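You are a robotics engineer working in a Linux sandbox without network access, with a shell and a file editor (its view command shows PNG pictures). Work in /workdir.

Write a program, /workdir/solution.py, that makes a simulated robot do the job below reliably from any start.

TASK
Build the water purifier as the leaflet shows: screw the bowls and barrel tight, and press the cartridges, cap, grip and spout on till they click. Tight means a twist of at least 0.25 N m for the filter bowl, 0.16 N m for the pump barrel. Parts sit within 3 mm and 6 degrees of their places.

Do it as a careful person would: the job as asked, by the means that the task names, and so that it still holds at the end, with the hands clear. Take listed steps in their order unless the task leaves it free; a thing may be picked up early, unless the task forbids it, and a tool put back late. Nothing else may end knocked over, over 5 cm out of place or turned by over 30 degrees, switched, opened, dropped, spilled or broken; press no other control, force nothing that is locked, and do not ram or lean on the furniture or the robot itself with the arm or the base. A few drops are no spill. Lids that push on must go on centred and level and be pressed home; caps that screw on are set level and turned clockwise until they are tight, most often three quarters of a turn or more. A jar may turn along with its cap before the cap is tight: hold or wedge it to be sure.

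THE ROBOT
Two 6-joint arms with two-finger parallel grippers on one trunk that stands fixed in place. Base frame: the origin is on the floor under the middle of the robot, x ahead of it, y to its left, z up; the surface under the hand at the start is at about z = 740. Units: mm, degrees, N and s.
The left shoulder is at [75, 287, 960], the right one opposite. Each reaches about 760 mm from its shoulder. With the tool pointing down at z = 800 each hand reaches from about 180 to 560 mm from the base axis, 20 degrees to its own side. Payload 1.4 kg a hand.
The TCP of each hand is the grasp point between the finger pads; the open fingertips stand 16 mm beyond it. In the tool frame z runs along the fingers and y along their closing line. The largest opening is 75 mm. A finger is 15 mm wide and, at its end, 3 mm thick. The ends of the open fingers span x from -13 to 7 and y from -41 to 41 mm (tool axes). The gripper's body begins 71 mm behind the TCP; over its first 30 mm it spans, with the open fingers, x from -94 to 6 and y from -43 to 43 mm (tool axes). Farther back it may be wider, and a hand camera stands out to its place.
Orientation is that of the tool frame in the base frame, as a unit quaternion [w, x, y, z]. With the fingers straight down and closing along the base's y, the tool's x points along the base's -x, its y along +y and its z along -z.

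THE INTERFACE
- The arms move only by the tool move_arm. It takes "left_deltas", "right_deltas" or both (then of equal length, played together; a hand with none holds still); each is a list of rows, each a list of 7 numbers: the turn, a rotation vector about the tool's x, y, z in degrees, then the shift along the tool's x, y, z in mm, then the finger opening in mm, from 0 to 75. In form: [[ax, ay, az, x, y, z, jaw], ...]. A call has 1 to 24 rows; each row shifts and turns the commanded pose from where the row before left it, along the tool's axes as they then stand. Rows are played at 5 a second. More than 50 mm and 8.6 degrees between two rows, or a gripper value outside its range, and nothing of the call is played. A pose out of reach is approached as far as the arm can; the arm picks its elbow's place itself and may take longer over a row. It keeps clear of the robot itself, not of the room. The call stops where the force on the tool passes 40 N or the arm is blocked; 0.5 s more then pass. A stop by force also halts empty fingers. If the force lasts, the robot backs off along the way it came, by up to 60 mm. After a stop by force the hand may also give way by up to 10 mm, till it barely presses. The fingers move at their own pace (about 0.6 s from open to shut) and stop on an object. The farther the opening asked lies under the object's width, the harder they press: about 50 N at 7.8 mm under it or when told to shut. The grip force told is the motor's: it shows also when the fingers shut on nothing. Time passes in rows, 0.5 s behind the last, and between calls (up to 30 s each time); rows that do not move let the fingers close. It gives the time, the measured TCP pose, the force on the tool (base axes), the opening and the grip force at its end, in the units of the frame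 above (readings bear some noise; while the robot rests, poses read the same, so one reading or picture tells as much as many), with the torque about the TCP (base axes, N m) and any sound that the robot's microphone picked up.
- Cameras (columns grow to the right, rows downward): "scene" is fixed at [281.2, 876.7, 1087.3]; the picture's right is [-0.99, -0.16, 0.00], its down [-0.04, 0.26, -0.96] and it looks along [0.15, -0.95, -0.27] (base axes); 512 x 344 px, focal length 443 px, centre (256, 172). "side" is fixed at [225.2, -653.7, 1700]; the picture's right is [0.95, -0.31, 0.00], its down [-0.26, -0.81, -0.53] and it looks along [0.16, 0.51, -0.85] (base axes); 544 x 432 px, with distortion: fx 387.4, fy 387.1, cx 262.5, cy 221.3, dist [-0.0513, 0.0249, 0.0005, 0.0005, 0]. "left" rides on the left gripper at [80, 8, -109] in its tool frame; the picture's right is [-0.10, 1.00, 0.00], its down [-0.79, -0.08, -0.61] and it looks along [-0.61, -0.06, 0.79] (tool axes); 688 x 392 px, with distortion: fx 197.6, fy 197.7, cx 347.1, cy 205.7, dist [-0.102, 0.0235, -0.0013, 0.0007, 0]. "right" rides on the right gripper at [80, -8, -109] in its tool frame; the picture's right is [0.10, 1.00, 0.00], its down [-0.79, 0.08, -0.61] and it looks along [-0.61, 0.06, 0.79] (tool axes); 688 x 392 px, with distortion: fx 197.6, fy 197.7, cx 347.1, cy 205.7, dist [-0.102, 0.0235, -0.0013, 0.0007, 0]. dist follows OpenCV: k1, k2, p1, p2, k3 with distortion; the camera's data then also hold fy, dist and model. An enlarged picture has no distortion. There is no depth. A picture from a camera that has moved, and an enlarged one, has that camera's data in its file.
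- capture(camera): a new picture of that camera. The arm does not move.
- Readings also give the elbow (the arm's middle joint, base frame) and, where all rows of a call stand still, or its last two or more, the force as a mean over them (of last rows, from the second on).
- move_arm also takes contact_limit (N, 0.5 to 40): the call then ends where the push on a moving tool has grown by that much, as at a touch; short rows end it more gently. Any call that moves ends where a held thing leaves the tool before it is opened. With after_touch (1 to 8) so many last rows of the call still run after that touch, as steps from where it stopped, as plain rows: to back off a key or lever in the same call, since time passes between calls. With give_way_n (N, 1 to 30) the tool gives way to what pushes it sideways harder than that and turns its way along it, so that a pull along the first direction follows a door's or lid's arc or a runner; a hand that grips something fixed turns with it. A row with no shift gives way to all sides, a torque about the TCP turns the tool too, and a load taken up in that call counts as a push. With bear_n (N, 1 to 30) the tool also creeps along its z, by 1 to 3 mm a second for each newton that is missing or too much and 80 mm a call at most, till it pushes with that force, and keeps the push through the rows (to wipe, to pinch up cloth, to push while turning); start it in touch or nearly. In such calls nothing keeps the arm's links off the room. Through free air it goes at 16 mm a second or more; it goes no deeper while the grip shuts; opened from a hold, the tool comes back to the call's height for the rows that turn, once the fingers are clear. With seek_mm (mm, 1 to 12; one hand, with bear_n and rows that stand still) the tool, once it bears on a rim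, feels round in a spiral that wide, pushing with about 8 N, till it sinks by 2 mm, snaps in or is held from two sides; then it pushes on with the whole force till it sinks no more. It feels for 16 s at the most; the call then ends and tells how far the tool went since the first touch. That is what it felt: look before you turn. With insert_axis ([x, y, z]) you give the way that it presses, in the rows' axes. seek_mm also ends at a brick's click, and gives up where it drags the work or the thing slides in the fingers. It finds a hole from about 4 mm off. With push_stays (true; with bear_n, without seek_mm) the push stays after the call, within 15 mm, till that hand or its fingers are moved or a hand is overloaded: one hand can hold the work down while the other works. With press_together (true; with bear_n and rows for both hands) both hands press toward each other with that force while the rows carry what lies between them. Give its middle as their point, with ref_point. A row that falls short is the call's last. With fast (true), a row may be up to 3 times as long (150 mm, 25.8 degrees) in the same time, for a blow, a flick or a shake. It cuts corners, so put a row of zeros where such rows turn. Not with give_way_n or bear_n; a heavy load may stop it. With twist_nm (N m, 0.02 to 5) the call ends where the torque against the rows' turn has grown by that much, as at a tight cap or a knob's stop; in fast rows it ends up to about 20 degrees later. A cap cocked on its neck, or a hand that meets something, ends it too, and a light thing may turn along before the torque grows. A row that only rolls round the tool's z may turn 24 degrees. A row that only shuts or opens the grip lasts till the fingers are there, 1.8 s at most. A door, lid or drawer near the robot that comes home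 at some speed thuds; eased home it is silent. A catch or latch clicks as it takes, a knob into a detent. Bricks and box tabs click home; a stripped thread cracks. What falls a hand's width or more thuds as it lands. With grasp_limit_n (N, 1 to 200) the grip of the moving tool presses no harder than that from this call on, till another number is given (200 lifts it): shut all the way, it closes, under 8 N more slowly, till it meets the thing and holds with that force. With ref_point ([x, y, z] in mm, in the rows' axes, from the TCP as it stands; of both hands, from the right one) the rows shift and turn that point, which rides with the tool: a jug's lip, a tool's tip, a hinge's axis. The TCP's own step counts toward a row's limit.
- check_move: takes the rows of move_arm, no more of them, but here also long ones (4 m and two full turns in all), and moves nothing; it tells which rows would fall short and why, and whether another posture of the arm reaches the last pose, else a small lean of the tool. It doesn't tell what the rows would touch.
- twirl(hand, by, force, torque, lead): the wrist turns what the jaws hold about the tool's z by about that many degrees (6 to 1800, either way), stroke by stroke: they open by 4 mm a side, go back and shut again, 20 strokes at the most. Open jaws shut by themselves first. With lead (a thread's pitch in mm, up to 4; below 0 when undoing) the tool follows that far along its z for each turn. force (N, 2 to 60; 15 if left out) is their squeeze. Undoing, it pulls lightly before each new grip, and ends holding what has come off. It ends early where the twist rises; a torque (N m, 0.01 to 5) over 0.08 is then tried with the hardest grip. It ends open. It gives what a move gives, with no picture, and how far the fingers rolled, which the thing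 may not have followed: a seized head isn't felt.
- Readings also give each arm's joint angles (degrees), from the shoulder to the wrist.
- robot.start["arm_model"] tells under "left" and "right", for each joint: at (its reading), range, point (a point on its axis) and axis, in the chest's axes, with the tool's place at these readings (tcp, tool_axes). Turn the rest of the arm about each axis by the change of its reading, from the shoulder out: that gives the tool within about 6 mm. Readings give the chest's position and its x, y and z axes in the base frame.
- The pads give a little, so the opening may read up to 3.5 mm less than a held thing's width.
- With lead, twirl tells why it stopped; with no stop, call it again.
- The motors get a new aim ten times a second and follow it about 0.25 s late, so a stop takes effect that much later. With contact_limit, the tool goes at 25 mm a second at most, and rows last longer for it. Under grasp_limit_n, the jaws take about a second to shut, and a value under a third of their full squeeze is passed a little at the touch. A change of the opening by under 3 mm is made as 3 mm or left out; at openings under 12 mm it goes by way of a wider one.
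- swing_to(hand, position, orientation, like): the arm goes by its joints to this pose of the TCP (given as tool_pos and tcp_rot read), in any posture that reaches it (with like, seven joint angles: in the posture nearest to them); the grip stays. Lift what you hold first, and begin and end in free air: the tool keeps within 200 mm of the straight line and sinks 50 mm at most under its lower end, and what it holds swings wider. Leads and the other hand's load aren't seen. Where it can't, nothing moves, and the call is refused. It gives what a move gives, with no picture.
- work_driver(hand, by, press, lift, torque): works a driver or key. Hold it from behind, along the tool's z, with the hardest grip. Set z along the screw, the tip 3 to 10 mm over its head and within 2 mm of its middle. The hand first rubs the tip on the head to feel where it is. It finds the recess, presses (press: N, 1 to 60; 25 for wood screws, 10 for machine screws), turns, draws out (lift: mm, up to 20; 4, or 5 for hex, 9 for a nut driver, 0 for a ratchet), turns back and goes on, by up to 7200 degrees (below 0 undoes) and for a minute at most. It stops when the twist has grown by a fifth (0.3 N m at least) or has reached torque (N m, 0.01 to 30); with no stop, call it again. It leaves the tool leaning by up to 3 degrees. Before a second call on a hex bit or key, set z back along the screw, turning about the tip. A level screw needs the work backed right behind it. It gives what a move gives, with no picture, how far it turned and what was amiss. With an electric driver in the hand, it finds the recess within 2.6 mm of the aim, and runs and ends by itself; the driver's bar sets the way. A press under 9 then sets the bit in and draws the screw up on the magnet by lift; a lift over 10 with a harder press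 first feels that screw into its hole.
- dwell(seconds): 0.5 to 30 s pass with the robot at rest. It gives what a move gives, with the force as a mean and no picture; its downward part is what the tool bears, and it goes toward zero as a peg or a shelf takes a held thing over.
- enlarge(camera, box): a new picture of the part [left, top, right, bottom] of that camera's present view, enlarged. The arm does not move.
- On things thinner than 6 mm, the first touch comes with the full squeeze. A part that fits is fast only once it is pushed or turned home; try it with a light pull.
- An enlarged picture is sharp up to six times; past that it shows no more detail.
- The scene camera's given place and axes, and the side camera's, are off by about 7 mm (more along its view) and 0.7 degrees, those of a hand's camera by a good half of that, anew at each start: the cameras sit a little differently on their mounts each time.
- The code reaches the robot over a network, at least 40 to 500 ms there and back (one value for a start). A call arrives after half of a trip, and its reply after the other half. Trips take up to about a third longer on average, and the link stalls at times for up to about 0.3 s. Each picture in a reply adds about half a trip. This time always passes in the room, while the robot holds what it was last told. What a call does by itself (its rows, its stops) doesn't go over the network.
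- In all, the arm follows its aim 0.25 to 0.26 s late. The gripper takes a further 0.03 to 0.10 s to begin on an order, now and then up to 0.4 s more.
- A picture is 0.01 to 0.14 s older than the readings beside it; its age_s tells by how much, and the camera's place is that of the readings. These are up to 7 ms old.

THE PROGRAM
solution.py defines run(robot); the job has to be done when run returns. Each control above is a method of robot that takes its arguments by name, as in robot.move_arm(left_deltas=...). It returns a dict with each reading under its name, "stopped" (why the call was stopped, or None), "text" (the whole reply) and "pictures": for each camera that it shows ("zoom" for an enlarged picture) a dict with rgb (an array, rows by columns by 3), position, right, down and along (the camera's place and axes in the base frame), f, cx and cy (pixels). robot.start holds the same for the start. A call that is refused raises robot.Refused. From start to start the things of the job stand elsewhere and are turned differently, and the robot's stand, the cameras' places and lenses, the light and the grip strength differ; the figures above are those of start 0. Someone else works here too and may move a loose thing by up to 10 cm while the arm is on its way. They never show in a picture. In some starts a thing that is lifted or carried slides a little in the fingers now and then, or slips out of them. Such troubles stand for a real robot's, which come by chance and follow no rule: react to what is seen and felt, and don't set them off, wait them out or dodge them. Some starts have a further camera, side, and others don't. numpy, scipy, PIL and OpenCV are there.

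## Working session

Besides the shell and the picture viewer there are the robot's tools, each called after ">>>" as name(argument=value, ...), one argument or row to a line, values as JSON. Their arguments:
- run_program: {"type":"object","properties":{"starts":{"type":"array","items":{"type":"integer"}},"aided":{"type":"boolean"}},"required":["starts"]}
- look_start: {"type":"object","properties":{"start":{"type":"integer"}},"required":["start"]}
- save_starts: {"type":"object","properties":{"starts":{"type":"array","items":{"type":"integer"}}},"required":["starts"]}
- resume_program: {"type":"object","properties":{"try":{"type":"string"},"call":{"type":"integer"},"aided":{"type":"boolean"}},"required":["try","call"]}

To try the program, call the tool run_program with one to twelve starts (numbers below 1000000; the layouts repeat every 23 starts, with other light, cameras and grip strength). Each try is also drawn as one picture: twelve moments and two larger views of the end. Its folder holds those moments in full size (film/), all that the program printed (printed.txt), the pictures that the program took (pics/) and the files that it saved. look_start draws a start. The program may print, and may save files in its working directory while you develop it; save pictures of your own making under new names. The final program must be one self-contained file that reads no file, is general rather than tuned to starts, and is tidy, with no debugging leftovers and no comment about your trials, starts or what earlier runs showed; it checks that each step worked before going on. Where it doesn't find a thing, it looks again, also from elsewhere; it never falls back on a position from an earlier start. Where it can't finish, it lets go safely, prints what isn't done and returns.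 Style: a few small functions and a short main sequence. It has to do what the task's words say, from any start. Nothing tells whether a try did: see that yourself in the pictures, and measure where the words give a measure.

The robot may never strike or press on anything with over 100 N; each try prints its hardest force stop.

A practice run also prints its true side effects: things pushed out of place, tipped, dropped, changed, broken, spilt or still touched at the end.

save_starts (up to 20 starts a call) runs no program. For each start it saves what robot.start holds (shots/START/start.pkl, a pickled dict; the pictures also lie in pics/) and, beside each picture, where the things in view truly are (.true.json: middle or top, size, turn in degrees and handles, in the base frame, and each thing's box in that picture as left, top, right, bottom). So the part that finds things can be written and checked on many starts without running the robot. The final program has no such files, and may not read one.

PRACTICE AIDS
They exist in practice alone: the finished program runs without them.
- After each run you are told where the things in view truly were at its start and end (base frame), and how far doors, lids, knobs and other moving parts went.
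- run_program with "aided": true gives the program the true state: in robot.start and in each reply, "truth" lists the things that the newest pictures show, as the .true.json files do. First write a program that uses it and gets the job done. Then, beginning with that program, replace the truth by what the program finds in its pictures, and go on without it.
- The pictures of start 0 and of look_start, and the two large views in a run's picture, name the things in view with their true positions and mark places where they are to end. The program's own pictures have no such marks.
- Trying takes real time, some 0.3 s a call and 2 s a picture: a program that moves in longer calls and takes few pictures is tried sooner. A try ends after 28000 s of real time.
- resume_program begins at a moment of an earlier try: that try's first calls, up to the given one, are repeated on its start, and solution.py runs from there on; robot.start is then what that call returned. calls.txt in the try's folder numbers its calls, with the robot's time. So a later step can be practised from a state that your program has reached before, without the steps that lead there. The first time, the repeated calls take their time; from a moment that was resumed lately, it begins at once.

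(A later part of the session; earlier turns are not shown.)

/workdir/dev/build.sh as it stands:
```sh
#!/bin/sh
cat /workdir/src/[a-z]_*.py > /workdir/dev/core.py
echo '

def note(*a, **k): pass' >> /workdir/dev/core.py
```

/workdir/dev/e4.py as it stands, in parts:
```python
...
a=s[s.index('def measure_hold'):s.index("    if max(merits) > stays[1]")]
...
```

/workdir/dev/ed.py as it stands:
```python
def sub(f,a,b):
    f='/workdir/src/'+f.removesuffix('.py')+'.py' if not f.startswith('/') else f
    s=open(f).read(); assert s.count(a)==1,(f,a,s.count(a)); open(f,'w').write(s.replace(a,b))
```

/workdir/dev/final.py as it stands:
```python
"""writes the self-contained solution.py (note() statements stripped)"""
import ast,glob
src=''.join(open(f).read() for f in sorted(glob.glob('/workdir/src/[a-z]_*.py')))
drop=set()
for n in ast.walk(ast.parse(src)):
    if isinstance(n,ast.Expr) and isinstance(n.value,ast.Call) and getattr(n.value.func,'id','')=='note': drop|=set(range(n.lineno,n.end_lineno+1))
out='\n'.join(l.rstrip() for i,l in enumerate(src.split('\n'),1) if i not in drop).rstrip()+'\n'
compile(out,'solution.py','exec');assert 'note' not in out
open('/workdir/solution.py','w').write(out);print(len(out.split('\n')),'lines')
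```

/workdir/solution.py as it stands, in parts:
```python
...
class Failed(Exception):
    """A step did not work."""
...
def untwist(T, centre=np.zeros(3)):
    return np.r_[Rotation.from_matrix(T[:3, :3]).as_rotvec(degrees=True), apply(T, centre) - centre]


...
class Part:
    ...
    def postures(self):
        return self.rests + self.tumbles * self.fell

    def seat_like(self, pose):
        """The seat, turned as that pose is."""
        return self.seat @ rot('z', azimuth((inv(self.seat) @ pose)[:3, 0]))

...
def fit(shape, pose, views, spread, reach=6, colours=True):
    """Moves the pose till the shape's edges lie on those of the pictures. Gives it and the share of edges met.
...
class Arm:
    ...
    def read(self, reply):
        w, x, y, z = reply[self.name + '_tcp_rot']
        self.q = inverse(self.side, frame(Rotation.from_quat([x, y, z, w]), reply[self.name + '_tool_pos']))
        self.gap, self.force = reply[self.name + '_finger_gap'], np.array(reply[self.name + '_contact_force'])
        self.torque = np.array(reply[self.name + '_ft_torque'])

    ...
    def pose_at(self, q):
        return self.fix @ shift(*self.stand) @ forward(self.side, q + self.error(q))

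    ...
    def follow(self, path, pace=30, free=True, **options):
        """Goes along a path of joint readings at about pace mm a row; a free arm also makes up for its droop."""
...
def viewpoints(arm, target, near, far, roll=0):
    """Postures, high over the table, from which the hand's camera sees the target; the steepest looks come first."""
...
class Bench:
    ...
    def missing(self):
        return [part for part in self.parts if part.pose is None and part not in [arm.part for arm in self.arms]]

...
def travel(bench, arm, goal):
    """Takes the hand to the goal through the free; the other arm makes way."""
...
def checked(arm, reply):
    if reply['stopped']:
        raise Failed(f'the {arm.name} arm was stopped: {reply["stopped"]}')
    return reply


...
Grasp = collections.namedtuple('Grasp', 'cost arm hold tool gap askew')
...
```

```bash
cd /workdir; cat src/b_shapes.py src/c_view.py; python3 dev/final.py; python3 -m pyflakes solution.py 2>&1 | head; awk 'length>150' solution.py | wc -l; wc solution.py
```

```text
# ---------------------------------------------------------------- shapes

# A material: the change of colour that is met on leaving its outline (zero: any change), and its brightness.
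ANY = (0, 0, 0)
PAINT, BLUE, RED = ((1.5, 0, -1.1), 2), ((.8, 0, -.8), 3), ((-.8, .8, 0), 3)
BRASS, WHITE, BLACK = ((-.6, -.3, .8), 5), ((-.33, -.33, -.33), 8), ((.33, .33, .33), 1)
GREY, STEEL, WOOD = (ANY, 4), (ANY, 7), (ANY, 4)


def circle(n):
    a = np.arange(n) * 2 * np.pi / n
    return np.c_[np.cos(a), np.sin(a), 0 * a]


def between(a, b, spacing):
    n = max(int(norm(np.subtract(b, a)) / spacing), 1)
    return a + (np.arange(n)[:, None] + .5) / n * np.subtract(b, a)


def edge_rows(points, along, outward, change):
    """Edge samples: each row holds a point, the edge's direction, its outer side and the change of colour."""
    return np.hstack(np.broadcast_arrays(points, along, outward, change))


def hull(planes):
    """A convex solid: its planes (outward normal, offset), filled up to a common number."""
    planes = np.array(planes, float)
    return np.resize(planes / norm(planes[:, :3], axis=1, keepdims=True), (14, 4))


class Cylinder:
    def __init__(self, radius, z0, z1, material, place=np.eye(4), ends=(1, 1), bores=(0, 0)):
        """ends: 0 where the rim doesn't show, 1 for a free end, or the material that goes on beyond it."""
        self.radius, self.z, self.material, self.place, self.ends, self.bores = radius, (z0, z1), material, place, ends, bores
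        self.solid = hull(np.r_[np.c_[circle(12), [-.97 * radius] * 12], [[*Z, -z1], [*-Z, z0]]]) @ inv(place)
        self.skin = self.points(8)

    def points(self, spacing):
        ring = circle(4 * int(1.5 * self.radius / spacing + 1)) * self.radius
        levels = np.linspace(*self.z, int(np.ptp(self.z) / spacing) + 2)
        return apply(self.place, np.vstack([ring + z * Z for z in levels] + [ring[::2] / 2 + z * Z for z in self.z]))

    def edges(self, eye):
        eye, r, (change, brightness) = apply(inv(self.place), eye), self.radius, self.material
        half = np.degrees(np.arccos(min(r / norm(eye[:2]), 1)))
        rows = [edge_rows(between(r * side + self.z[0] * Z, r * side + self.z[1] * Z, 4), Z, side, change)
                for side in rot('z', azimuth(eye) + np.array([-half, half]))[:, :3, 0]]
        for z, out, end, bore in zip(self.z, (-Z, Z), self.ends, self.bores):
            side = circle(int(10 + 1.4 * r))
            rim, along = r * side + z * Z, np.cross(Z, side)
            side_seen, face_seen = ((eye - rim) * side).sum(1) > 0, (eye - rim) @ out > 0
            if end == 1:
                rows.append(edge_rows(rim, along, side + out, change)[side_seen != face_seen])
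                rows.append(edge_rows(rim, along, side - out, ANY)[side_seen & face_seen])
            elif end:
                rows.append(edge_rows(rim, along, out, np.sign(end[1] - brightness) * np.ones(3) / 3)[side_seen])
            if bore:
                rows.append(edge_rows(bore * side + z * Z, along, -side, ANY)[face_seen][::1 + (bore < r / 2)])
        return moved_edges(self.place, np.vstack(rows))


class Box:
    def __init__(self, low, high, material, bevel=0.):
        self.low, self.high, self.material, self.bevel = np.array(low, float), np.array(high, float), material, bevel
        self.solid = hull(np.r_[np.c_[np.eye(3), .6 * bevel - self.high], np.c_[-np.eye(3), self.low + .6 * bevel]])
        self.skin = self.points(16)

    def points(self, spacing):
        axes = [np.linspace(a, b, int((b - a) / spacing) + 2) for a, b in zip(self.low, self.high)]
        grid = np.stack(np.meshgrid(*axes), -1).reshape(-1, 3)
        return grid[((grid == self.high) | (grid == self.low) & (Z == 0)).any(1)]

    def edges(self, eye):
        middle, half, rows = (self.low + self.high) / 2, (self.high - self.low) / 2 - self.bevel, []
        for n, m, along in [(s * n, t * m, np.cross(n, m)) for n, m in ((X, Y), (X, Z), (Y, Z)) for s in (-1, 1) for t in (-1, 1)]:
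            corner = middle + (n + m) * half
            a, b = (eye - corner) @ n, (eye - corner) @ m
            if a * b < 0:
                out = unit(abs(b) * n + abs(a) * m)
                points = between(corner - along * half, corner + along * half, 6) + self.bevel * out
                rows.append(edge_rows(points, along, out, self.material[0]))
        return np.vstack(rows)


class Fingertips:
    """The outline of the open fingers as the hand's camera sees it, in the tool frame."""
    middle = np.zeros(3)
    lines = [((6.5, 40.2, 14.5), (6.5, 44.4, -9), Y), ((6.5, 45.9, -14), (6.5, 50.9, -26), Y), ((5.5, 37.5, 16), (-2, 37.5, 16), Z),
             ((-7.3, 37.5, 14), (-24.6, 37.5, -8), Z - X), ((6.2, 37.8, 16), (6.2, 39.7, 16), Z)]

    def edges(self, pose, eye):
        return moved_edges(pose, np.vstack([edge_rows(between(a * m, b * m, 1 if a[2] != b[2] else .4), unit(b * m - a * m), out * m, PAINT[0])
                                            for a, b, out in self.lines for m in (X + Y + Z, X - Y + Z)]))


def moved_edges(T, rows):
    R = T[:3, :3].T
    return np.c_[rows[:, :3] @ R + T[:3, 3], rows[:, 3:6] @ R, rows[:, 6:9] @ R, rows[:, 9:]]


def hidden(points, eye, solids):
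    """Which points the solids hide from the eye."""
    a = solids[..., :3] @ points.T + solids[..., 3:] + .4
    b = solids[..., :3] @ eye[:, None] + solids[..., 3:] + .4
    crossing = a / (a - b + 1e-12)
    enters = np.where(a > 0, np.where(b < 0, crossing, 9), 0).max(1)
    leaves = np.where((a <= 0) & (b > 0), crossing, 1).min(1)
    return (enters < leaves).any(0)


class Shape:
    """A rigid thing made of cylinders and boxes."""

    def __init__(self, *pieces):
        self.pieces = pieces
        self.solids = np.array([p.solid for p in pieces])
        self.skin = np.vstack([p.skin for p in pieces])
        self.middle = (self.skin.min(0) + self.skin.max(0)) / 2

    def edges(self, pose, eye):
        """The edges that the thing shows to the eye at that pose."""
        eye = apply(inv(pose), eye)
        rows = np.vstack([p.edges(eye) for p in self.pieces])
        return moved_edges(pose, rows[~hidden(rows[:, :3], eye, self.solids)])


def tube(radius, path, material):
    """Cylinders along a path of (x, z) points."""
    return [Cylinder(radius, 0, np.hypot(c - a, d - b), material, shift(a, 0, b) @ rot('y', np.degrees(np.arctan2(c - a, d - b))),
                     (0, int((c, d) == path[-1]))) for (a, b), (c, d) in zip(path, path[1:])]


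def cartridge(material):
    return Shape(Cylinder(16.5, 0, 14, GREY, ends=(1, material), bores=(6.5, 0)), Cylinder(16.1, 14, 74, material, ends=(0, 0)),
                 Cylinder(16.5, 74, 80, material, ends=(0, 1)))


PUMP, SEDIMENT, CARBON, OUT = (shift(0, y, 25.8) for y in (105, 25, -60, -125))
BASE = Shape(
    Box((-36.4, -144.6, .9), (36.4, 144.6, 25.8), PAINT, bevel=2), Box((-11, 145, 0), (11, 166.5, 4.4), BLUE),
    Box((-11, -166.5, 0), (11, -145, 4.4), BLUE), Cylinder(11.9, 0, 18, BRASS, OUT, bores=(0, 6.4)),
    Cylinder(10.8, 0, 10, BRASS, PUMP, (1, 0)), Cylinder(9.5, 10, 14.2, BRASS, PUMP, (0, 1)),
    *[piece for boss in (SEDIMENT, CARBON) for piece in (
        Cylinder(20.5, 0, 12, WHITE, boss, (0, 0)), Cylinder(19.1, 12, 18.2, WHITE, boss, (0, 1)), Cylinder(5, 18, 28.4, WHITE, boss, (0, 1)))])
SEAL = Shape(Cylinder(26.5, 0, 4, RED, bores=(21.1, 21.1)))
BOWL = Shape(Cylinder(27, 0, 104, BLUE, bores=(22.5, 0)), Cylinder(17, 104, 108, BLUE, ends=(0, 0)))
BARREL = Shape(Cylinder(16, 0, 58.5, STEEL, ends=(1, 0), bores=(12.6, 0)), Cylinder(16.3, 58.5, 82, GREY, ends=(STEEL, STEEL)),
               Cylinder(16, 82, 100, STEEL, ends=(0, 1), bores=(0, 13)))
PISTON = Shape(Cylinder(11, 0, 12, RED), Cylinder(3.9, 12, 125, STEEL, ends=(0, 1)))
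CAP = Shape(Cylinder(21, 0, 15, BLACK, bores=(16.5, 4.5)))
GRIP = Shape(Cylinder(12, 0, 17, RED, ends=(1, 0)), Cylinder(21, 17, 27, RED), Cylinder(13, 27, 31, RED, ends=(0, 0)))
SPOUT = Shape(Cylinder(5.8, 0, 20, BRASS, ends=(1, 0)), Cylinder(10, 20, 40, BRASS),
              *tube(4.3, [(0, 40), (0, 68), (2.3, 76.5), (8.5, 82.7), (17, 85), (32.5, 85), (40.6, 81.6), (44, 73.5), (44, 65)], STEEL))
HOLDERS = Shape(Box((-24.5, -24.5, 0), (24.5, 24.5, 25), WOOD), Box((55, -90, 0), (95, -50, 20), WOOD))
RACK = Shape(Box((-23, -74, 0), (23, 74, 4), WOOD), Box((-17, -74, 0), (-11, 74, 10), WOOD), Box((11, -74, 0), (17, 74, 10), WOOD))


def hand_solids(gap):
    """The hand in the tool frame: fingers, body, wrist and camera."""
    fingers = [hull([(0, -s, 0, gap / 2), (0, s, .3, -gap / 2 - 7.5), (1, 0, 0, -7), (0, 0, 1, -16), (0, 0, -1, -60),
                     (-54, 0, 57, -1180), (-1, 0, 0, -101), (0, s, 0, -gap / 2 - 26)]) for s in (-1, 1)]
    return np.r_[fingers, HAND.solids]


def finger_points(gap):
    outline = [(7, 0, -48), (7, 0, 16), (-3, 0, 16), (-60, 0, -38), (-101, 0, -48), (-40, 0, -48), (-10, 0, 0)]
    points = np.vstack([outline] + [between(a, b, 8) for a, b in zip(outline, outline[1:])])
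    thickness = np.interp(points[:, 2:], [-50, -10, 16], [26, 7, 2.7])
    return np.vstack([points + side * Y * (gap / 2 + share * thickness) for side in (-1, 1) for share in (0, 1)])


HAND = Shape(Box((-101, -43, -85), (6, 43, -48), GREY), Cylinder(32, -200, -85, GREY, shift(x=-44)),
             Box((-15, -14, -132), (75, 14, -114), GREY), Cylinder(14.5, -21, 21, GREY, shift(87.3, 0, -118.5) @ rot('x', 90)))
HAND_POINTS = np.vstack([piece.points(spacing) for piece, spacing in zip(HAND.pieces, (18, 20, 18, 9))])


# ---------------------------------------------------------------- pictures

class View:
    """A picture without distortion, the pose of its camera and the solids that stand in its way."""

    def __init__(self, picture, pose, screens):
        self.rgb, self.pose, self.screens = picture['rgb'], pose, screens
        self.f, self.centre = picture['f'], np.array([picture['cx'], picture['cy']]) - .5
        self.image = cv2.GaussianBlur(np.sqrt(self.rgb.astype(np.float32) + 4), (0, 0), .7)

    def behind(self, solids):
        """The same view with further solids in its way."""
        view = copy.copy(self)
        view.screens = np.r_[self.screens, solids @ self.pose]
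        return view

    def local(self, points):
        return (points - self.pose[:3, 3]) @ self.pose[:3, :3]

    def project(self, points):
        p = self.local(points)
        return self.centre + self.f * p[..., :2] / np.maximum(p[..., 2:], 1)

    def covers(self, pixels):
        return ((pixels > 3) & (pixels < np.array(self.rgb.shape[1::-1]) - 4)).all(-1)

    def sees(self, points):
        return self.covers(self.project(points)) & ~hidden(self.local(points), np.zeros(3), self.screens)

    def normals(self, edges):
        """Where the edges lie in the picture, and their outward directions there."""
        pixels = self.project(edges[:, :3])
        normal = unit(self.project(edges[:, :3] + .1 * edges[:, 3:6]) - pixels) @ [[0, 1], [-1, 0]]
        outward = self.project(edges[:, :3] + .1 * edges[:, 6:9]) - pixels
        return pixels, normal * np.where((outward * normal).sum(1) < 0, -1, 1)[:, None]


def sample(image, pixels):
    p = pixels.astype(np.float32).reshape(len(pixels), -1, 2)
    values = cv2.remap(image, p[..., 0], p[..., 1], cv2.INTER_LINEAR, borderMode=cv2.BORDER_REPLICATE)
    return values.reshape(pixels.shape[:-1] + image.shape[2:])


def contrast(steps, change):
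    """How strong the colour steps are, and how strong in the way that is expected."""
    grey = steps.mean(-1, keepdims=True)
    strength = np.sqrt(grey[..., 0] ** 2 + 4 * ((steps - grey) ** 2).mean(-1))
    return strength, np.where(change.any(-1), np.maximum((steps * change).sum(-1), 0), .7 * strength)


def nearest_edges(view, edges, reach):
    """For each edge sample: the way (px) to the picture's edge, the trust in it and the direction."""
    pixels, normal = view.normals(edges)
    k = np.arange(-int(2 * reach) - 3, int(2 * reach) + 4)
    across = pixels[:, None] + k[:, None] * normal[:, None]
    along = 1.5 * normal[:, None] @ [[0, 1], [-1, 0]]
    colours = sum(sample(view.image, across + s * along) for s in (-1, 0, 1)) / 3
    strength, fitting = contrast(colours[:, 2:] - colours[:, :-2], edges[:, None, 9:])
    before, here, after, fitting, k = strength[:, :-2], strength[:, 1:-1], strength[:, 2:], fitting[:, 1:-1], k[2:-2]
    merit = np.where((here >= before) & (here > after), fitting / (fitting + .6), 0) * np.exp(-.5 * (k / reach) ** 2)
    best = np.arange(len(edges)), merit.argmax(1)
    way = k[best[1]] + np.clip((before - after) / (2 * (before - 2 * here + after) - 1e-6), -.5, .5)[best]
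    return way, (merit[best] > 0) * fitting[best] ** 2 / (fitting[best] ** 2 + .09), normal


def fit(shape, pose, views, spread, reach=6, colours=True):
    """Moves the pose till the shape's edges lie on those of the pictures. Gives it and the share of edges met.

    spread: how far it may be expected to turn (degrees) and shift (mm), about and along the world's axes.
    colours: whether the edges have to show the changes of colour that they do against the table.
    """
    prior, start, met = np.diag(1 / np.square(spread, dtype=float)), pose, 0
    for reach in np.repeat(np.geomspace(reach, 1.3, 5), 2):
        centre, rows = apply(pose, shape.middle), []
        for view in views:
            edges = shape.edges(pose, view.pose[:3, 3])
            edges = edges[view.sees(edges[:, :3])]
            edges[:, 9:] *= colours
            if len(edges):
                way, trust, normal = nearest_edges(view, edges, reach)
                p = view.local(edges[:, :3])
                pull = view.f / p[:, 2:] * np.c_[normal, -(normal * p[:, :2]).sum(1) / p[:, 2]] @ view.pose[:3, :3].T
                rows.append(np.c_[np.radians(np.cross(edges[:, :3] - centre, pull)), pull, way, trust])
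        if sum(map(len, rows)) < 12:
            return start, 0
        rows, step = np.vstack(rows), np.zeros(6)
        J, way, trust = rows[:, :6], rows[:, 6], rows[:, 7]
        back = prior @ untwist(start @ inv(pose), centre)
        for _ in range(4):
            weight = trust / (1 + (2 * (way - J @ step) / reach) ** 2) ** 2 / reach
            step = np.linalg.solve(J.T * weight @ J + prior, J.T * weight @ way + back)
        pose, met = twist(step, centre) @ pose, np.mean(trust * (abs(way - J @ step) < 1.3))
    return pose, met


def search(shape, poses, view, span, count=3):
    """Slides each of the poses over the table by up to span mm; gives those that meet the most edges."""
    pixel = norm(apply(poses[0], shape.middle) - view.pose[:3, 3]) / view.f
    step = max(span / 30, 2 * pixel, 2.5)
    blur = cv2.GaussianBlur(view.image, (0, 0), .5 * step / pixel)
    slopes = [cv2.Sobel(blur, cv2.CV_32F, i, 1 - i) * (step / pixel / 5) for i in (1, 0)]
    offsets = np.stack(np.meshgrid(*[np.arange(-span, span + 1, step)] * 2, [0]), -1).reshape(-1, 3)
    found = []
    for pose in poses:
        edges = shape.edges(pose, view.pose[:3, 3])
        edges = edges[::len(edges) // 70 + 1]
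        normal = view.normals(edges)[1].astype(np.float32)[:, None, :, None]
        pixels = view.project(edges[:, None, :3] + offsets)
        gx, gy = (sample(s, pixels) for s in slopes)
        fitting = contrast(gx * normal[:, :, 0] + gy * normal[:, :, 1], edges[:, None, 9:].astype(np.float32))[1]
        askew = contrast(gx * normal[:, :, 1] - gy * normal[:, :, 0], np.zeros(3))[0]
        fitting = np.maximum(fitting - askew, 0) * view.covers(pixels)
        merit = (fitting / (fitting + .4)).mean(0)
        found.append((merit.max(), shift(*offsets[merit.argmax()]) @ pose))
    return [pose for _, pose in sorted(found, key=lambda f: -f[0])[:count]]


1709 lines
python3.13: No module named pyflakes
0
 1708 11275 85799 solution.py
```

```bash
cd /workdir/dev; cat > e8.py <<'E'
import ed
ed.sub('e_calib','''    reply = arm.follow(np.linspace(arm.q, q, 30)[1:], 36)
    if reply['stopped']:
        raise Failed(f'the {arm.name} arm was stopped: {reply["stopped"]}')
''','''    checked(arm, arm.follow(np.linspace(arm.q, q, 30)[1:], 36))
''')
ed.sub('g_find','''    for choice in (0, 5, 20):
        for part in bench.missing():
            part.searches += 1
''','''    begun = min(part.searches for part in bench.missing())
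    for count in range(begun, min(begun + 3, 10)):
        for part in bench.missing():
            part.searches += 1
''')
ed.sub('g_find','viewpoints(arm, spot, 330, 420, 2 * choice)','viewpoints(arm, spot, 330, 420, min(12 * count, 40))')
ed.sub('g_find','postures[choice % len(postures)]','postures[7 * count % len(postures)]')
ed.sub('c_parts','''    mouths: the heights''','''    searches: how often the table has been searched for it since it was last gripped.
    mouths: the heights''')
ed.sub('h_plan','return min(ways, key=lambda way: way.cost)','return min(ways, key=lambda way: way.cost, default=Grasp(np.inf, None, 0, None, 0, 0))')
ed.sub('k_main','''        part.pose, part.placed = part.seat_like(part.last_pose), True
        travel(bench, arm, arm.pose_at(postures[bench.rng.integers(len(postures))]))
        with contextlib.suppress(Failed):
            return (see_seal if part.name == 'seal' else see_placed)(bench, arm, part)
''','''        if len(postures):
            part.pose, part.placed = part.seat_like(part.last_pose), True
            travel(bench, arm, arm.pose_at(bench.rng.choice(postures)))
            with contextlib.suppress(Failed):
                return (see_seal if part.name == 'seal' else see_placed)(bench, arm, part)
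''')
E
python3 e8.py; cd ..; sh dev/build.sh; python3 dev/final.py; cat > dev/unused.py <<'E'
import ast,re,collections
s=open('/workdir/solution.py').read();t=ast.parse(s)
c=collections.Counter(re.findall(r'\w+',s))
for n in ast.walk(t):
    if isinstance(n,(ast.FunctionDef,ast.ClassDef)) and c[n.name]<2: print('unused',n.name)
    if isinstance(n,ast.FunctionDef):
        st={x.id for x in ast.walk(n) if isinstance(x,ast.Name) and isinstance(x.ctx,ast.Store)}|{a.arg for a in n.args.args}
        ld={x.id for x in ast.walk(n) if isinstance(x,ast.Name) and isinstance(x.ctx,ast.Load)}
        if st-ld-{'_','self'}: print(n.name,st-ld-{'_','self'})
for n in t.body:
    if isinstance(n,ast.Assign):
        for x in ast.walk(n.targets[0]):
            if isinstance(x,ast.Name) and c[x.id]<2: print('unused',x.id)
E
python3 dev/unused.py; cd dev; timeout 400 python3 dry.py 4 | tail -2; sed -n '/^def survey/,/not to be found/p' ../solution.py
```

```text
1710 lines
sight {'met'}
lower_piston {'bench'}
unused run
edges {'eye'}
4 OK 57s  bar:g cap:g SEA:g SEA:g SED:g*2 CAR:g*2 BOW:g*2 BOW:g~g*2 BAR:g*4 PIS:g CAP:g GRI:g SPO:g*3
def survey(bench, hint=None):
    """Looks over the table, from one place after another, till no part is missing.

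    Where a lost part isn't near the hint, it may have knocked others away, so the loose parts are measured anew as well.
    """
    stand, found = bench.arms[0].stand * [1, 1, 0], []
    spots = [stand + (x, y * side, 0) for side in (1, -1) for x, y in ((600, 90), (600, 370), (340, 330), (330, 60))]
    if hint is not None:
        spots = [hint * [1, 1, 0]] + sorted(spots, key=lambda spot: norm(spot - hint))
    begun = min(part.searches for part in bench.missing())
    for count in range(begun, min(begun + 3, 10)):
        for part in bench.missing():
            part.searches += 1
        for spot in spots:
            arm = bench.arms[int(spot[1] < stand[1])]
            postures = viewpoints(arm, spot, 330, 420, min(12 * count, 40))
            if len(postures):
                travel(bench, arm, arm.pose_at(postures[7 * count % len(postures)]))
                for part in bench.parts * (hint is not None and spot is not spots[0]):
                    if part.pose is not None and not part.placed and norm(part.middle - spot) < 200:
                        look_again(bench, arm, part)
                found += sightings(bench, arm, spot, bench.missing())
                assign(bench, found, .5)
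            if not bench.missing():
                return
        assign(bench, found, .27)
        if not bench.missing():
            return
    raise Failed('not to be found: ' + ', '.join(part.name for part in bench.missing()))
```

```bash
cd /workdir/dev; cat > e9.py <<'E'
import ed
ed.sub('j_fit','    seen, met = fit(Assembly','    seen, _ = fit(Assembly')
ed.sub('j_fit','seen, met=met, off=untwist(seen, mouth))','seen, met=_, off=untwist(seen, mouth))')
E
python3 e9.py; cd ..; sh dev/build.sh; python3 dev/final.py; python3 -c "import solution; print('ok')"; cp solution.py tmp/final_v1.py
```

```text
1710 lines
ok
```

>>> run_program(
  starts=[97,106,103,117,15,16,17,18,19,20,21,22],
)

```text
start 97: the program ran to its end; ended at 2129 s after 1044 calls; force stops 0; side effects: none; picture: runs/056_start97/film.png
truly, at the start (base frame, mm): bowl seal middle [450.0, -338.0, 752.0], turned -90.0 degrees; bowl seal middle [450.0, -422.0, 752.0], turned -90.0 degrees; pump piston middle [560.0, 160.0, 806.0], turned -90.0 degrees; sediment cartridge middle [617.0, -194.0, 756.0], turned 6.0 degrees; carbon cartridge middle [322.0, -473.0, 756.0], turned -34.0 degrees; filter bowl middle [651.0, -330.0, 767.0], turned -155.0 degrees; filter bowl middle [520.0, -407.0, 767.0], turned -119.0 degrees; pump barrel middle [627.0, -66.0, 756.0], turned 81.0 degrees; barrel cap middle [424.0, -63.0, 747.0], turned 99.0 degrees; pump grip middle [455.0, 377.0, 755.0], turned 132.0 degrees; purifier spout middle [673.0, 195.0, 747.0], turned 173.0 degrees
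truly, at the end (base frame, mm): bowl seal middle [510.0, -55.0, 768.0], turned -50.0 degrees; bowl seal middle [509.0, -140.0, 768.0], turned -37.0 degrees; pump piston middle [510.0, 25.0, 842.0], turned -99.0 degrees; sediment cartridge middle [509.0, -56.0, 825.0], turned -129.0 degrees; carbon cartridge middle [510.0, -141.0, 824.0], turned 151.0 degrees; filter bowl middle [510.0, -55.0, 824.0], turned -157.0 degrees; filter bowl middle [510.0, -140.0, 824.0], turned -102.0 degrees; pump barrel middle [510.0, 25.0, 816.0], turned -167.0 degrees; barrel cap middle [510.0, 25.0, 865.0], turned 148.0 degrees; pump grip middle [510.0, 25.0, 909.0], turned 146.0 degrees; purifier spout middle [510.0, -225.0, 811.0], turned -91.0 degrees
The purifier is built.

start 106: the program ran to its end; ended at 1983 s after 1152 calls; force stops 0; side effects: none; picture: runs/056_start106/film.png
truly, at the start (base frame, mm): bowl seal middle [450.0, -288.0, 752.0], turned -90.0 degrees; bowl seal middle [450.0, -372.0, 752.0], turned -90.0 degrees; pump piston middle [560.0, 210.0, 806.0], turned -90.0 degrees; sediment cartridge middle [630.0, -290.0, 756.0], turned -148.0 degrees; carbon cartridge middle [601.0, -443.0, 756.0], turned 51.0 degrees; filter bowl middle [668.0, -95.0, 767.0], turned -143.0 degrees; filter bowl middle [331.0, -361.0, 767.0], turned -12.0 degrees; pump barrel middle [513.0, 178.0, 756.0], turned 45.0 degrees; barrel cap middle [397.0, 163.0, 747.0], turned 29.0 degrees; pump grip middle [419.0, 258.0, 755.0], turned 29.0 degrees; purifier spout middle [697.0, 31.0, 747.0], turned -88.0 degrees
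truly, at the end (base frame, mm): bowl seal middle [509.0, -91.0, 768.0], turned -85.0 degrees; bowl seal middle [510.0, -6.0, 768.0], turned -78.0 degrees; pump piston middle [510.0, 75.0, 842.0], turned -103.0 degrees; sediment cartridge middle [510.0, -5.0, 824.0], turned -112.0 degrees; carbon cartridge middle [510.0, -90.0, 824.0], turned 30.0 degrees; filter bowl middle [510.0, -5.0, 824.0], turned -81.0 degrees; filter bowl middle [510.0, -90.0, 824.0], turned -119.0 degrees; pump barrel middle [510.0, 75.0, 816.0], turned -18.0 degrees; barrel cap middle [510.0, 75.0, 865.0], turned -42.0 degrees; pump grip middle [510.0, 75.0, 909.0], turned 75.0 degrees; purifier spout middle [510.0, -175.0, 811.0], turned -89.0 degrees
The purifier is built.

start 103: the program ran to its end; ended at 1807 s after 1110 calls; force stops 0; side effects: none; picture: runs/056_start103/film.png
truly, at the start (base frame, mm): bowl seal middle [450.0, -388.0, 752.0], turned -90.0 degrees; bowl seal middle [450.0, -472.0, 752.0], turned -90.0 degrees; pump piston middle [560.0, 110.0, 806.0], turned -90.0 degrees; sediment cartridge middle [720.0, -470.0, 756.0], turned 126.0 degrees; carbon cartridge middle [264.0, -315.0, 756.0], turned -80.0 degrees; filter bowl middle [613.0, -217.0, 767.0], turned -108.0 degrees; filter bowl middle [586.0, -370.0, 767.0], turned -138.0 degrees; pump barrel middle [630.0, -62.0, 756.0], turned 164.0 degrees; barrel cap middle [383.0, -176.0, 747.0], turned 50.0 degrees; pump grip middle [467.0, 89.0, 755.0], turned -166.0 degrees; purifier spout middle [362.0, 42.0, 747.0], turned 177.0 degrees
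truly, at the end (base frame, mm): bowl seal middle [509.0, -105.0, 768.0], turned -40.0 degrees; bowl seal middle [509.0, -190.0, 768.0], turned -120.0 degrees; pump piston middle [509.0, -25.0, 842.0], turned -110.0 degrees; sediment cartridge middle [510.0, -106.0, 824.0], turned -114.0 degrees; carbon cartridge middle [510.0, -190.0, 824.0], turned 153.0 degrees; filter bowl middle [510.0, -105.0, 824.0], turned 175.0 degrees; filter bowl middle [510.0, -190.0, 824.0], turned 179.0 degrees; pump barrel middle [510.0, -25.0, 816.0], turned -135.0 degrees; barrel cap middle [510.0, -25.0, 865.0], turned 126.0 degrees; pump grip middle [509.0, -25.0, 909.0], turned 179.0 degrees; purifier spout middle [509.0, -275.0, 811.0], turned -92.0 degrees
The purifier is built.

start 117: the program ran to its end; ended at 2294 s after 1163 calls; force stops 0; side effects: none; picture: runs/056_start117/film.png
truly, at the start (base frame, mm): bowl seal middle [500.0, -288.0, 752.0], turned -90.0 degrees; bowl seal middle [500.0, -372.0, 752.0], turned -90.0 degrees; pump piston middle [610.0, 210.0, 806.0], turned -90.0 degrees; sediment cartridge middle [611.0, -280.0, 756.0], turned -104.0 degrees; carbon cartridge middle [423.0, -98.0, 756.0], turned -29.0 degrees; filter bowl middle [640.0, -72.0, 767.0], turned -82.0 degrees; filter bowl middle [425.0, -472.0, 767.0], turned -46.0 degrees; pump barrel middle [451.0, 238.0, 756.0], turned 45.0 degrees; barrel cap middle [389.0, 0.0, 747.0], turned -22.0 degrees; pump grip middle [722.0, 67.0, 755.0], turned 97.0 degrees; purifier spout middle [592.0, 306.0, 747.0], turned -20.0 degrees
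truly, at the end (base frame, mm): bowl seal middle [560.0, -90.0, 768.0], turned -76.0 degrees; bowl seal middle [560.0, -5.0, 768.0], turned -11.0 degrees; pump piston middle [559.0, 75.0, 842.0], turned -103.0 degrees; sediment cartridge middle [560.0, -5.0, 824.0], turned -160.0 degrees; carbon cartridge middle [561.0, -90.0, 825.0], turned -173.0 degrees; filter bowl middle [560.0, -5.0, 824.0], turned -140.0 degrees; filter bowl middle [560.0, -90.0, 824.0], turned -136.0 degrees; pump barrel middle [560.0, 75.0, 816.0], turned 175.0 degrees; barrel cap middle [560.0, 75.0, 865.0], turned 38.0 degrees; pump grip middle [559.0, 75.0, 909.0], turned 141.0 degrees; purifier spout middle [560.0, -175.0, 811.0], turned -90.0 degrees
The purifier is built.

start 15: the program ran to its end; ended at 1479 s after 963 calls; force stops 0; side effects: none; picture: runs/056_start15/film.png
truly, at the start (base frame, mm): bowl seal middle [450.0, -338.0, 752.0], turned -90.0 degrees; bowl seal middle [450.0, -422.0, 752.0], turned -90.0 degrees; pump piston middle [560.0, 160.0, 806.0], turned -90.0 degrees; sediment cartridge middle [729.0, -469.0, 756.0], turned -116.0 degrees; carbon cartridge middle [590.0, -502.0, 756.0], turned -4.0 degrees; filter bowl middle [523.0, -312.0, 767.0], turned 91.0 degrees; filter bowl middle [455.0, -528.0, 767.0], turned 160.0 degrees; pump barrel middle [399.0, 99.0, 756.0], turned -177.0 degrees; barrel cap middle [665.0, 170.0, 747.0], turned -145.0 degrees; pump grip middle [465.0, 180.0, 755.0], turned -36.0 degrees; purifier spout middle [427.0, -145.0, 747.0], turned 0.0 degrees
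truly, at the end (base frame, mm): bowl seal middle [450.0, -338.0, 752.0], turned -90.0 degrees; bowl seal middle [706.0, 51.0, 757.0], turned -88.0 degrees; pump piston middle [548.0, 173.0, 806.0], turned -85.0 degrees; sediment cartridge middle [330.0, -140.0, 756.0], turned 32.0 degrees; carbon cartridge middle [590.0, -502.0, 756.0], turned -4.0 degrees; filter bowl middle [523.0, -312.0, 767.0], turned 91.0 degrees; filter bowl middle [455.0, -528.0, 767.0], turned 160.0 degrees; pump barrel middle [399.0, 99.0, 756.0], turned -177.0 degrees; barrel cap middle [665.0, 170.0, 747.0], turned -145.0 degrees; pump grip middle [465.0, 180.0, 755.0], turned -36.0 degrees; purifier spout middle [427.0, -145.0, 747.0], turned 0.0 degrees
Trying again: the seal slipped out of the fingers.
Trying again: not to be found: seal.
Trying again: not to be found: seal.
Trying again: not to be found: seal.
Trying again: not to be found: seal.
Trying again: not to be found: seal.
Trying again: not to be found: seal.
Trying again: not to be found: seal.
Trying again: not to be found: seal.
Trying again: not to be found: seal.
Stopped: the seal could not be fitted. Not fitted: seal, seal, sediment cartridge, carbon cartridge, bowl, bowl, barrel, piston, cap, grip, spout

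start 16: the program ran to its end; ended at 197 s after 100 calls; force stops 0; side effects: wp sediment is still touched; wp bowl0 is still touched; picture: runs/056_start16/film.png
truly, at the start (base frame, mm): bowl seal middle [450.0, -338.0, 752.0], turned -90.0 degrees; bowl seal middle [450.0, -422.0, 752.0], turned -90.0 degrees; pump piston middle [560.0, 160.0, 806.0], turned -90.0 degrees; sediment cartridge middle [712.0, -348.0, 756.0], turned 88.0 degrees; carbon cartridge middle [381.0, -228.0, 756.0], turned 138.0 degrees; filter bowl middle [611.0, -214.0, 767.0], turned 162.0 degrees; filter bowl middle [555.0, -375.0, 767.0], turned 134.0 degrees; pump barrel middle [561.0, 110.0, 756.0], turned -1.0 degrees; barrel cap middle [397.0, -14.0, 747.0], turned 17.0 degrees; pump grip middle [269.0, 192.0, 755.0], turned -89.0 degrees; purifier spout middle [473.0, 164.0, 747.0], turned 91.0 degrees
truly, at the end (base frame, mm): bowl seal middle [450.0, -338.0, 752.0], turned -90.0 degrees; bowl seal middle [450.0, -422.0, 752.0], turned -90.0 degrees; pump piston middle [560.0, 160.0, 806.0], turned -90.0 degrees; sediment cartridge middle [724.0, -349.0, 756.0], turned 160.0 degrees; carbon cartridge middle [381.0, -228.0, 756.0], turned 138.0 degrees; filter bowl middle [638.0, -280.0, 769.0], turned -163.0 degrees; filter bowl middle [555.0, -375.0, 767.0], turned 134.0 degrees; pump barrel middle [561.0, 110.0, 756.0], turned -1.0 degrees; barrel cap middle [397.0, -14.0, 747.0], turned 17.0 degrees; pump grip middle [269.0, 192.0, 755.0], turned -89.0 degrees; purifier spout middle [473.0, 164.0, 747.0], turned 91.0 degrees; leaflet middle [864.0, -30.0, 873.0], turned -91.0 degrees
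Trying again: the hand does not get down to the sediment cartridge.
Stopped: a move was refused: row 1 steps farther than a row can; nothing moved. Not fitted: seal, seal, sediment cartridge, carbon cartridge, bowl, bowl, barrel, piston, cap, grip, spout

start 17: the program ran to its end; ended at 2432 s after 1395 calls; force stops 0; side effects: none; picture: runs/056_start17/film.png
truly, at the start (base frame, mm): bowl seal middle [450.0, -238.0, 752.0], turned -90.0 degrees; bowl seal middle [450.0, -322.0, 752.0], turned -90.0 degrees; pump piston middle [560.0, 260.0, 806.0], turned -90.0 degrees; sediment cartridge middle [577.0, -229.0, 756.0], turned 19.0 degrees; carbon cartridge middle [656.0, -108.0, 756.0], turned -166.0 degrees; filter bowl middle [747.0, -345.0, 767.0], turned 112.0 degrees; filter bowl middle [647.0, -19.0, 767.0], turned 172.0 degrees; pump barrel middle [429.0, 115.0, 756.0], turned -90.0 degrees; barrel cap middle [308.0, 179.0, 747.0], turned -5.0 degrees; pump grip middle [321.0, 358.0, 755.0], turned -168.0 degrees; purifier spout middle [431.0, 301.0, 747.0], turned -130.0 degrees
truly, at the end (base frame, mm): bowl seal middle [509.0, -40.0, 768.0], turned -71.0 degrees; bowl seal middle [509.0, 45.0, 768.0], turned -46.0 degrees; pump piston middle [510.0, 125.0, 842.0], turned -109.0 degrees; sediment cartridge middle [509.0, 46.0, 825.0], turned 134.0 degrees; carbon cartridge middle [511.0, -40.0, 825.0], turned -116.0 degrees; filter bowl middle [510.0, -40.0, 824.0], turned -162.0 degrees; filter bowl middle [510.0, 45.0, 824.0], turned -50.0 degrees; pump barrel middle [510.0, 125.0, 816.0], turned 135.0 degrees; barrel cap middle [510.0, 125.0, 865.0], turned 61.0 degrees; pump grip middle [510.0, 125.0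, 909.0], turned -127.0 degrees; purifier spout middle [509.0, -125.0, 811.0], turned -92.0 degrees
Trying again: the bowl does not go on.
Trying again: the bowl does not go on.
Trying again: the hand could not be lined up.
The purifier is built.

start 18: the program ran to its end; ended at 2123 s after 1106 calls; force stops 0; side effects: none; picture: runs/056_start18/film.png
truly, at the start (base frame, mm): bowl seal middle [450.0, -338.0, 752.0], turned -90.0 degrees; bowl seal middle [450.0, -422.0, 752.0], turned -90.0 degrees; pump piston middle [560.0, 160.0, 806.0], turned -90.0 degrees; sediment cartridge middle [389.0, -162.0, 756.0], turned 117.0 degrees; carbon cartridge middle [402.0, -262.0, 756.0], turned 178.0 degrees; filter bowl middle [612.0, -256.0, 767.0], turned 129.0 degrees; filter bowl middle [364.0, -526.0, 767.0], turned -169.0 degrees; pump barrel middle [374.0, 38.0, 756.0], turned 142.0 degrees; barrel cap middle [317.0, 127.0, 747.0], turned -109.0 degrees; pump grip middle [591.0, -105.0, 755.0], turned -25.0 degrees; purifier spout middle [628.0, 127.0, 747.0], turned -70.0 degrees
truly, at the end (base frame, mm): bowl seal middle [510.0, -55.0, 768.0], turned -77.0 degrees; bowl seal middle [509.0, -140.0, 768.0], turned -87.0 degrees; pump piston middle [509.0, 25.0, 842.0], turned -99.0 degrees; sediment cartridge middle [511.0, -55.0, 824.0], turned 51.0 degrees; carbon cartridge middle [510.0, -140.0, 824.0], turned 11.0 degrees; filter bowl middle [510.0, -55.0, 824.0], turned -4.0 degrees; filter bowl middle [510.0, -140.0, 824.0], turned -107.0 degrees; pump barrel middle [510.0, 25.0, 816.0], turned 0.0 degrees; barrel cap middle [510.0, 25.0, 865.0], turned -20.0 degrees; pump grip middle [509.0, 25.0, 909.0],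 turned 136.0 degrees; purifier spout middle [510.0, -225.0, 811.0], turned -91.0 degrees
The purifier is built.

start 19: the program ran to its end; ended at 1833 s after 1103 calls; force stops 0; side effects: none; picture: runs/056_start19/film.png
truly, at the start (base frame, mm): bowl seal middle [450.0, -88.0, 752.0], turned -90.0 degrees; bowl seal middle [450.0, -172.0, 752.0], turned -90.0 degrees; pump piston middle [560.0, 410.0, 806.0], turned -90.0 degrees; sediment cartridge middle [656.0, -149.0, 756.0], turned 88.0 degrees; carbon cartridge middle [564.0, -124.0, 756.0], turned -120.0 degrees; filter bowl middle [347.0, 33.0, 767.0], turned -52.0 degrees; filter bowl middle [601.0, 41.0, 767.0], turned -104.0 degrees; pump barrel middle [484.0, 408.0, 756.0], turned 79.0 degrees; barrel cap middle [268.0, 281.0, 747.0], turned -58.0 degrees; pump grip middle [343.0, 292.0, 755.0], turned -129.0 degrees; purifier spout middle [337.0, 166.0, 747.0], turned -25.0 degrees
truly, at the end (base frame, mm): bowl seal middle [510.0, 195.0, 768.0], turned -63.0 degrees; bowl seal middle [510.0, 109.0, 768.0], turned -142.0 degrees; pump piston middle [510.0, 275.0, 842.0], turned -144.0 degrees; sediment cartridge middle [510.0, 194.0, 824.0], turned -46.0 degrees; carbon cartridge middle [510.0, 109.0, 824.0], turned 179.0 degrees; filter bowl middle [510.0, 110.0, 824.0], turned -67.0 degrees; filter bowl middle [510.0, 195.0, 824.0], turned 176.0 degrees; pump barrel middle [510.0, 275.0, 816.0], turned -9.0 degrees; barrel cap middle [510.0, 275.0, 865.0], turned 164.0 degrees; pump grip middle [510.0, 275.0, 909.0], turned 176.0 degrees; purifier spout middle [510.0, 25.0, 811.0], turned -90.0 degrees
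The purifier is built.

start 20: the program ran to its end; ended at 1892 s after 1055 calls; force stops 0; side effects: none; picture: runs/056_start20/film.png
truly, at the start (base frame, mm): bowl seal middle [450.0, -338.0, 752.0], turned -90.0 degrees; bowl seal middle [450.0, -422.0, 752.0], turned -90.0 degrees; pump piston middle [560.0, 160.0, 806.0], turned -90.0 degrees; sediment cartridge middle [533.0, -407.0, 756.0], turned -179.0 degrees; carbon cartridge middle [692.0, -333.0, 756.0], turned 14.0 degrees; filter bowl middle [629.0, -195.0, 767.0], turned 126.0 degrees; filter bowl middle [414.0, -515.0, 767.0], turned 116.0 degrees; pump barrel middle [445.0, 153.0, 756.0], turned -61.0 degrees; barrel cap middle [314.0, -72.0, 747.0], turned -25.0 degrees; pump grip middle [626.0, -49.0, 755.0], turned -146.0 degrees; purifier spout middle [548.0, 300.0, 747.0], turned -87.0 degrees
truly, at the end (base frame, mm): bowl seal middle [509.0, -56.0, 768.0], turned -90.0 degrees; bowl seal middle [509.0, -141.0, 768.0], turned -94.0 degrees; pump piston middle [510.0, 25.0, 842.0], turned -100.0 degrees; sediment cartridge middle [511.0, -55.0, 824.0], turned -134.0 degrees; carbon cartridge middle [511.0, -140.0, 825.0], turned 169.0 degrees; filter bowl middle [510.0, -55.0, 824.0], turned 120.0 degrees; filter bowl middle [510.0, -140.0, 824.0], turned -156.0 degrees; pump barrel middle [510.0, 25.0, 816.0], turned 165.0 degrees; barrel cap middle [510.0, 25.0, 865.0], turned 50.0 degrees; pump grip middle [510.0, 25.0, 909.0], turned 13.0 degrees; purifier spout middle [510.0, -225.0, 811.0], turned -90.0 degrees
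The purifier is built.

start 21: the program ran to its end; ended at 334 s after 146 calls; force stops 0; side effects: none; picture: runs/056_start21/film.png
truly, at the start (base frame, mm): bowl seal middle [450.0, -238.0, 752.0], turned -90.0 degrees; bowl seal middle [450.0, -322.0, 752.0], turned -90.0 degrees; pump piston middle [560.0, 260.0, 806.0], turned -90.0 degrees; sediment cartridge middle [330.0, -160.0, 756.0], turned 0.0 degrees; carbon cartridge middle [569.0, -66.0, 756.0], turned -98.0 degrees; filter bowl middle [676.0, -229.0, 767.0], turned 157.0 degrees; filter bowl middle [587.0, -339.0, 767.0], turned 5.0 degrees; pump barrel middle [421.0, 240.0, 756.0], turned 16.0 degrees; barrel cap middle [478.0, 322.0, 747.0], turned -70.0 degrees; pump grip middle [567.0, 411.0, 755.0], turned -110.0 degrees; purifier spout middle [551.0, 91.0, 761.0], turned -140.0 degrees
truly, at the end (base frame, mm): bowl seal middle [450.0, -238.0, 752.0], turned -90.0 degrees; bowl seal middle [450.0, -322.0, 752.0], turned -90.0 degrees; pump piston middle [560.0, 260.0, 806.0], turned -90.0 degrees; sediment cartridge middle [330.0, -160.0, 756.0], turned 0.0 degrees; carbon cartridge middle [569.0, -66.0, 756.0], turned -98.0 degrees; filter bowl middle [676.0, -229.0, 767.0], turned 157.0 degrees; filter bowl middle [587.0, -339.0, 767.0], turned 5.0 degrees; pump barrel middle [421.0, 240.0, 756.0], turned 16.0 degrees; barrel cap middle [478.0, 322.0, 747.0], turned -70.0 degrees; pump grip middle [567.0, 411.0, 755.0], turned -110.0 degrees; purifier spout middle [551.0, 91.0, 761.0], turned -140.0 degrees
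Stopped: not to be found: spout. Not fitted: seal, seal, sediment cartridge, carbon cartridge, bowl, bowl, barrel, piston, cap, grip, spout

start 22: the program ran to its end; ended at 2016 s after 1217 calls; force stops 0; side effects: none; picture: runs/056_start22/film.png
truly, at the start (base frame, mm): bowl seal middle [450.0, -88.0, 752.0], turned -90.0 degrees; bowl seal middle [450.0, -172.0, 752.0], turned -90.0 degrees; pump piston middle [560.0, 410.0, 806.0], turned -90.0 degrees; sediment cartridge middle [422.0, 263.0, 756.0], turned -25.0 degrees; carbon cartridge middle [627.0, -112.0, 756.0], turned 111.0 degrees; filter bowl middle [603.0, -289.0, 767.0], turned -37.0 degrees; filter bowl middle [333.0, 56.0, 767.0], turned -146.0 degrees; pump barrel middle [455.0, 492.0, 756.0], turned 0.0 degrees; barrel cap middle [464.0, 391.0, 747.0], turned 148.0 degrees; pump grip middle [331.0, 505.0, 755.0], turned 8.0 degrees; purifier spout middle [622.0, 156.0, 747.0], turned 22.0 degrees
truly, at the end (base frame, mm): bowl seal middle [510.0, 195.0, 768.0], turned -130.0 degrees; bowl seal middle [509.0, 110.0, 768.0], turned -120.0 degrees; pump piston middle [509.0, 275.0, 842.0], turned -126.0 degrees; sediment cartridge middle [510.0, 194.0, 824.0], turned -147.0 degrees; carbon cartridge middle [510.0, 109.0, 824.0], turned 48.0 degrees; filter bowl middle [510.0, 110.0, 824.0], turned 65.0 degrees; filter bowl middle [510.0, 195.0, 824.0], turned -133.0 degrees; pump barrel middle [510.0, 275.0, 816.0], turned -76.0 degrees; barrel cap middle [510.0, 275.0, 865.0], turned -156.0 degrees; pump grip middle [509.0, 275.0, 909.0], turned 31.0 degrees; purifier spout middle [510.0, 25.0, 811.0], turned -91.0 degrees
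The purifier is built.
```

```bash
cd /workdir; ls runs/056_start15 runs/056_start15/pics | head -30; ls runs/056_start16/pics | tail -12; grep -v "move_arm$\|enlarge" runs/056_start16/calls.txt | head; tail -32 runs/056_start16/calls.txt
```

```text
runs/056_start15:
calls.txt
film
film.png
pics
printed.txt
solution.py

runs/056_start15/pics:
000_left.json
000_left.png
000_right.json
000_right.png
000_scene.json
000_scene.png
000_side.json
000_side.png
006_zoom.json
006_zoom.png
007_zoom.json
007_zoom.png
010_zoom.json
010_zoom.png
012_zoom.json
012_zoom.png
015_zoom.json
015_zoom.png
018_zoom.json
018_zoom.png
021_zoom.json
107_zoom.json
107_zoom.png
108_zoom.json
108_zoom.png
110_zoom.json
110_zoom.png
111_zoom.json
111_zoom.png
115_zoom.json
115_zoom.png
118_zoom.json
118_zoom.png
66 149.6 s move_arm
67 149.8 s enlarge
68 150.4 s enlarge
69 151.4 s enlarge
70 152.4 s enlarge
71 153.4 s enlarge
72 153.8 s enlarge
73 155.6 s enlarge
74 157.4 s enlarge
75 161.7 s move_arm
76 161.9 s enlarge
77 162.6 s enlarge
78 163.6 s enlarge
79 164.6 s enlarge
80 165.6 s enlarge
81 168.8 s move_arm
82 169.0 s enlarge
83 170.1 s enlarge
84 170.5 s enlarge
85 170.9 s enlarge
86 171.3 s enlarge
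87 171.6 s enlarge
88 175.4 s move_arm
89 175.6 s enlarge
90 176.4 s enlarge
91 189.0 s move_arm
92 190.5 s move_arm
93 190.7 s enlarge
94 192.2 s move_arm
95 193.7 s move_arm
96 193.9 s enlarge
97 196.2 s move_arm
```

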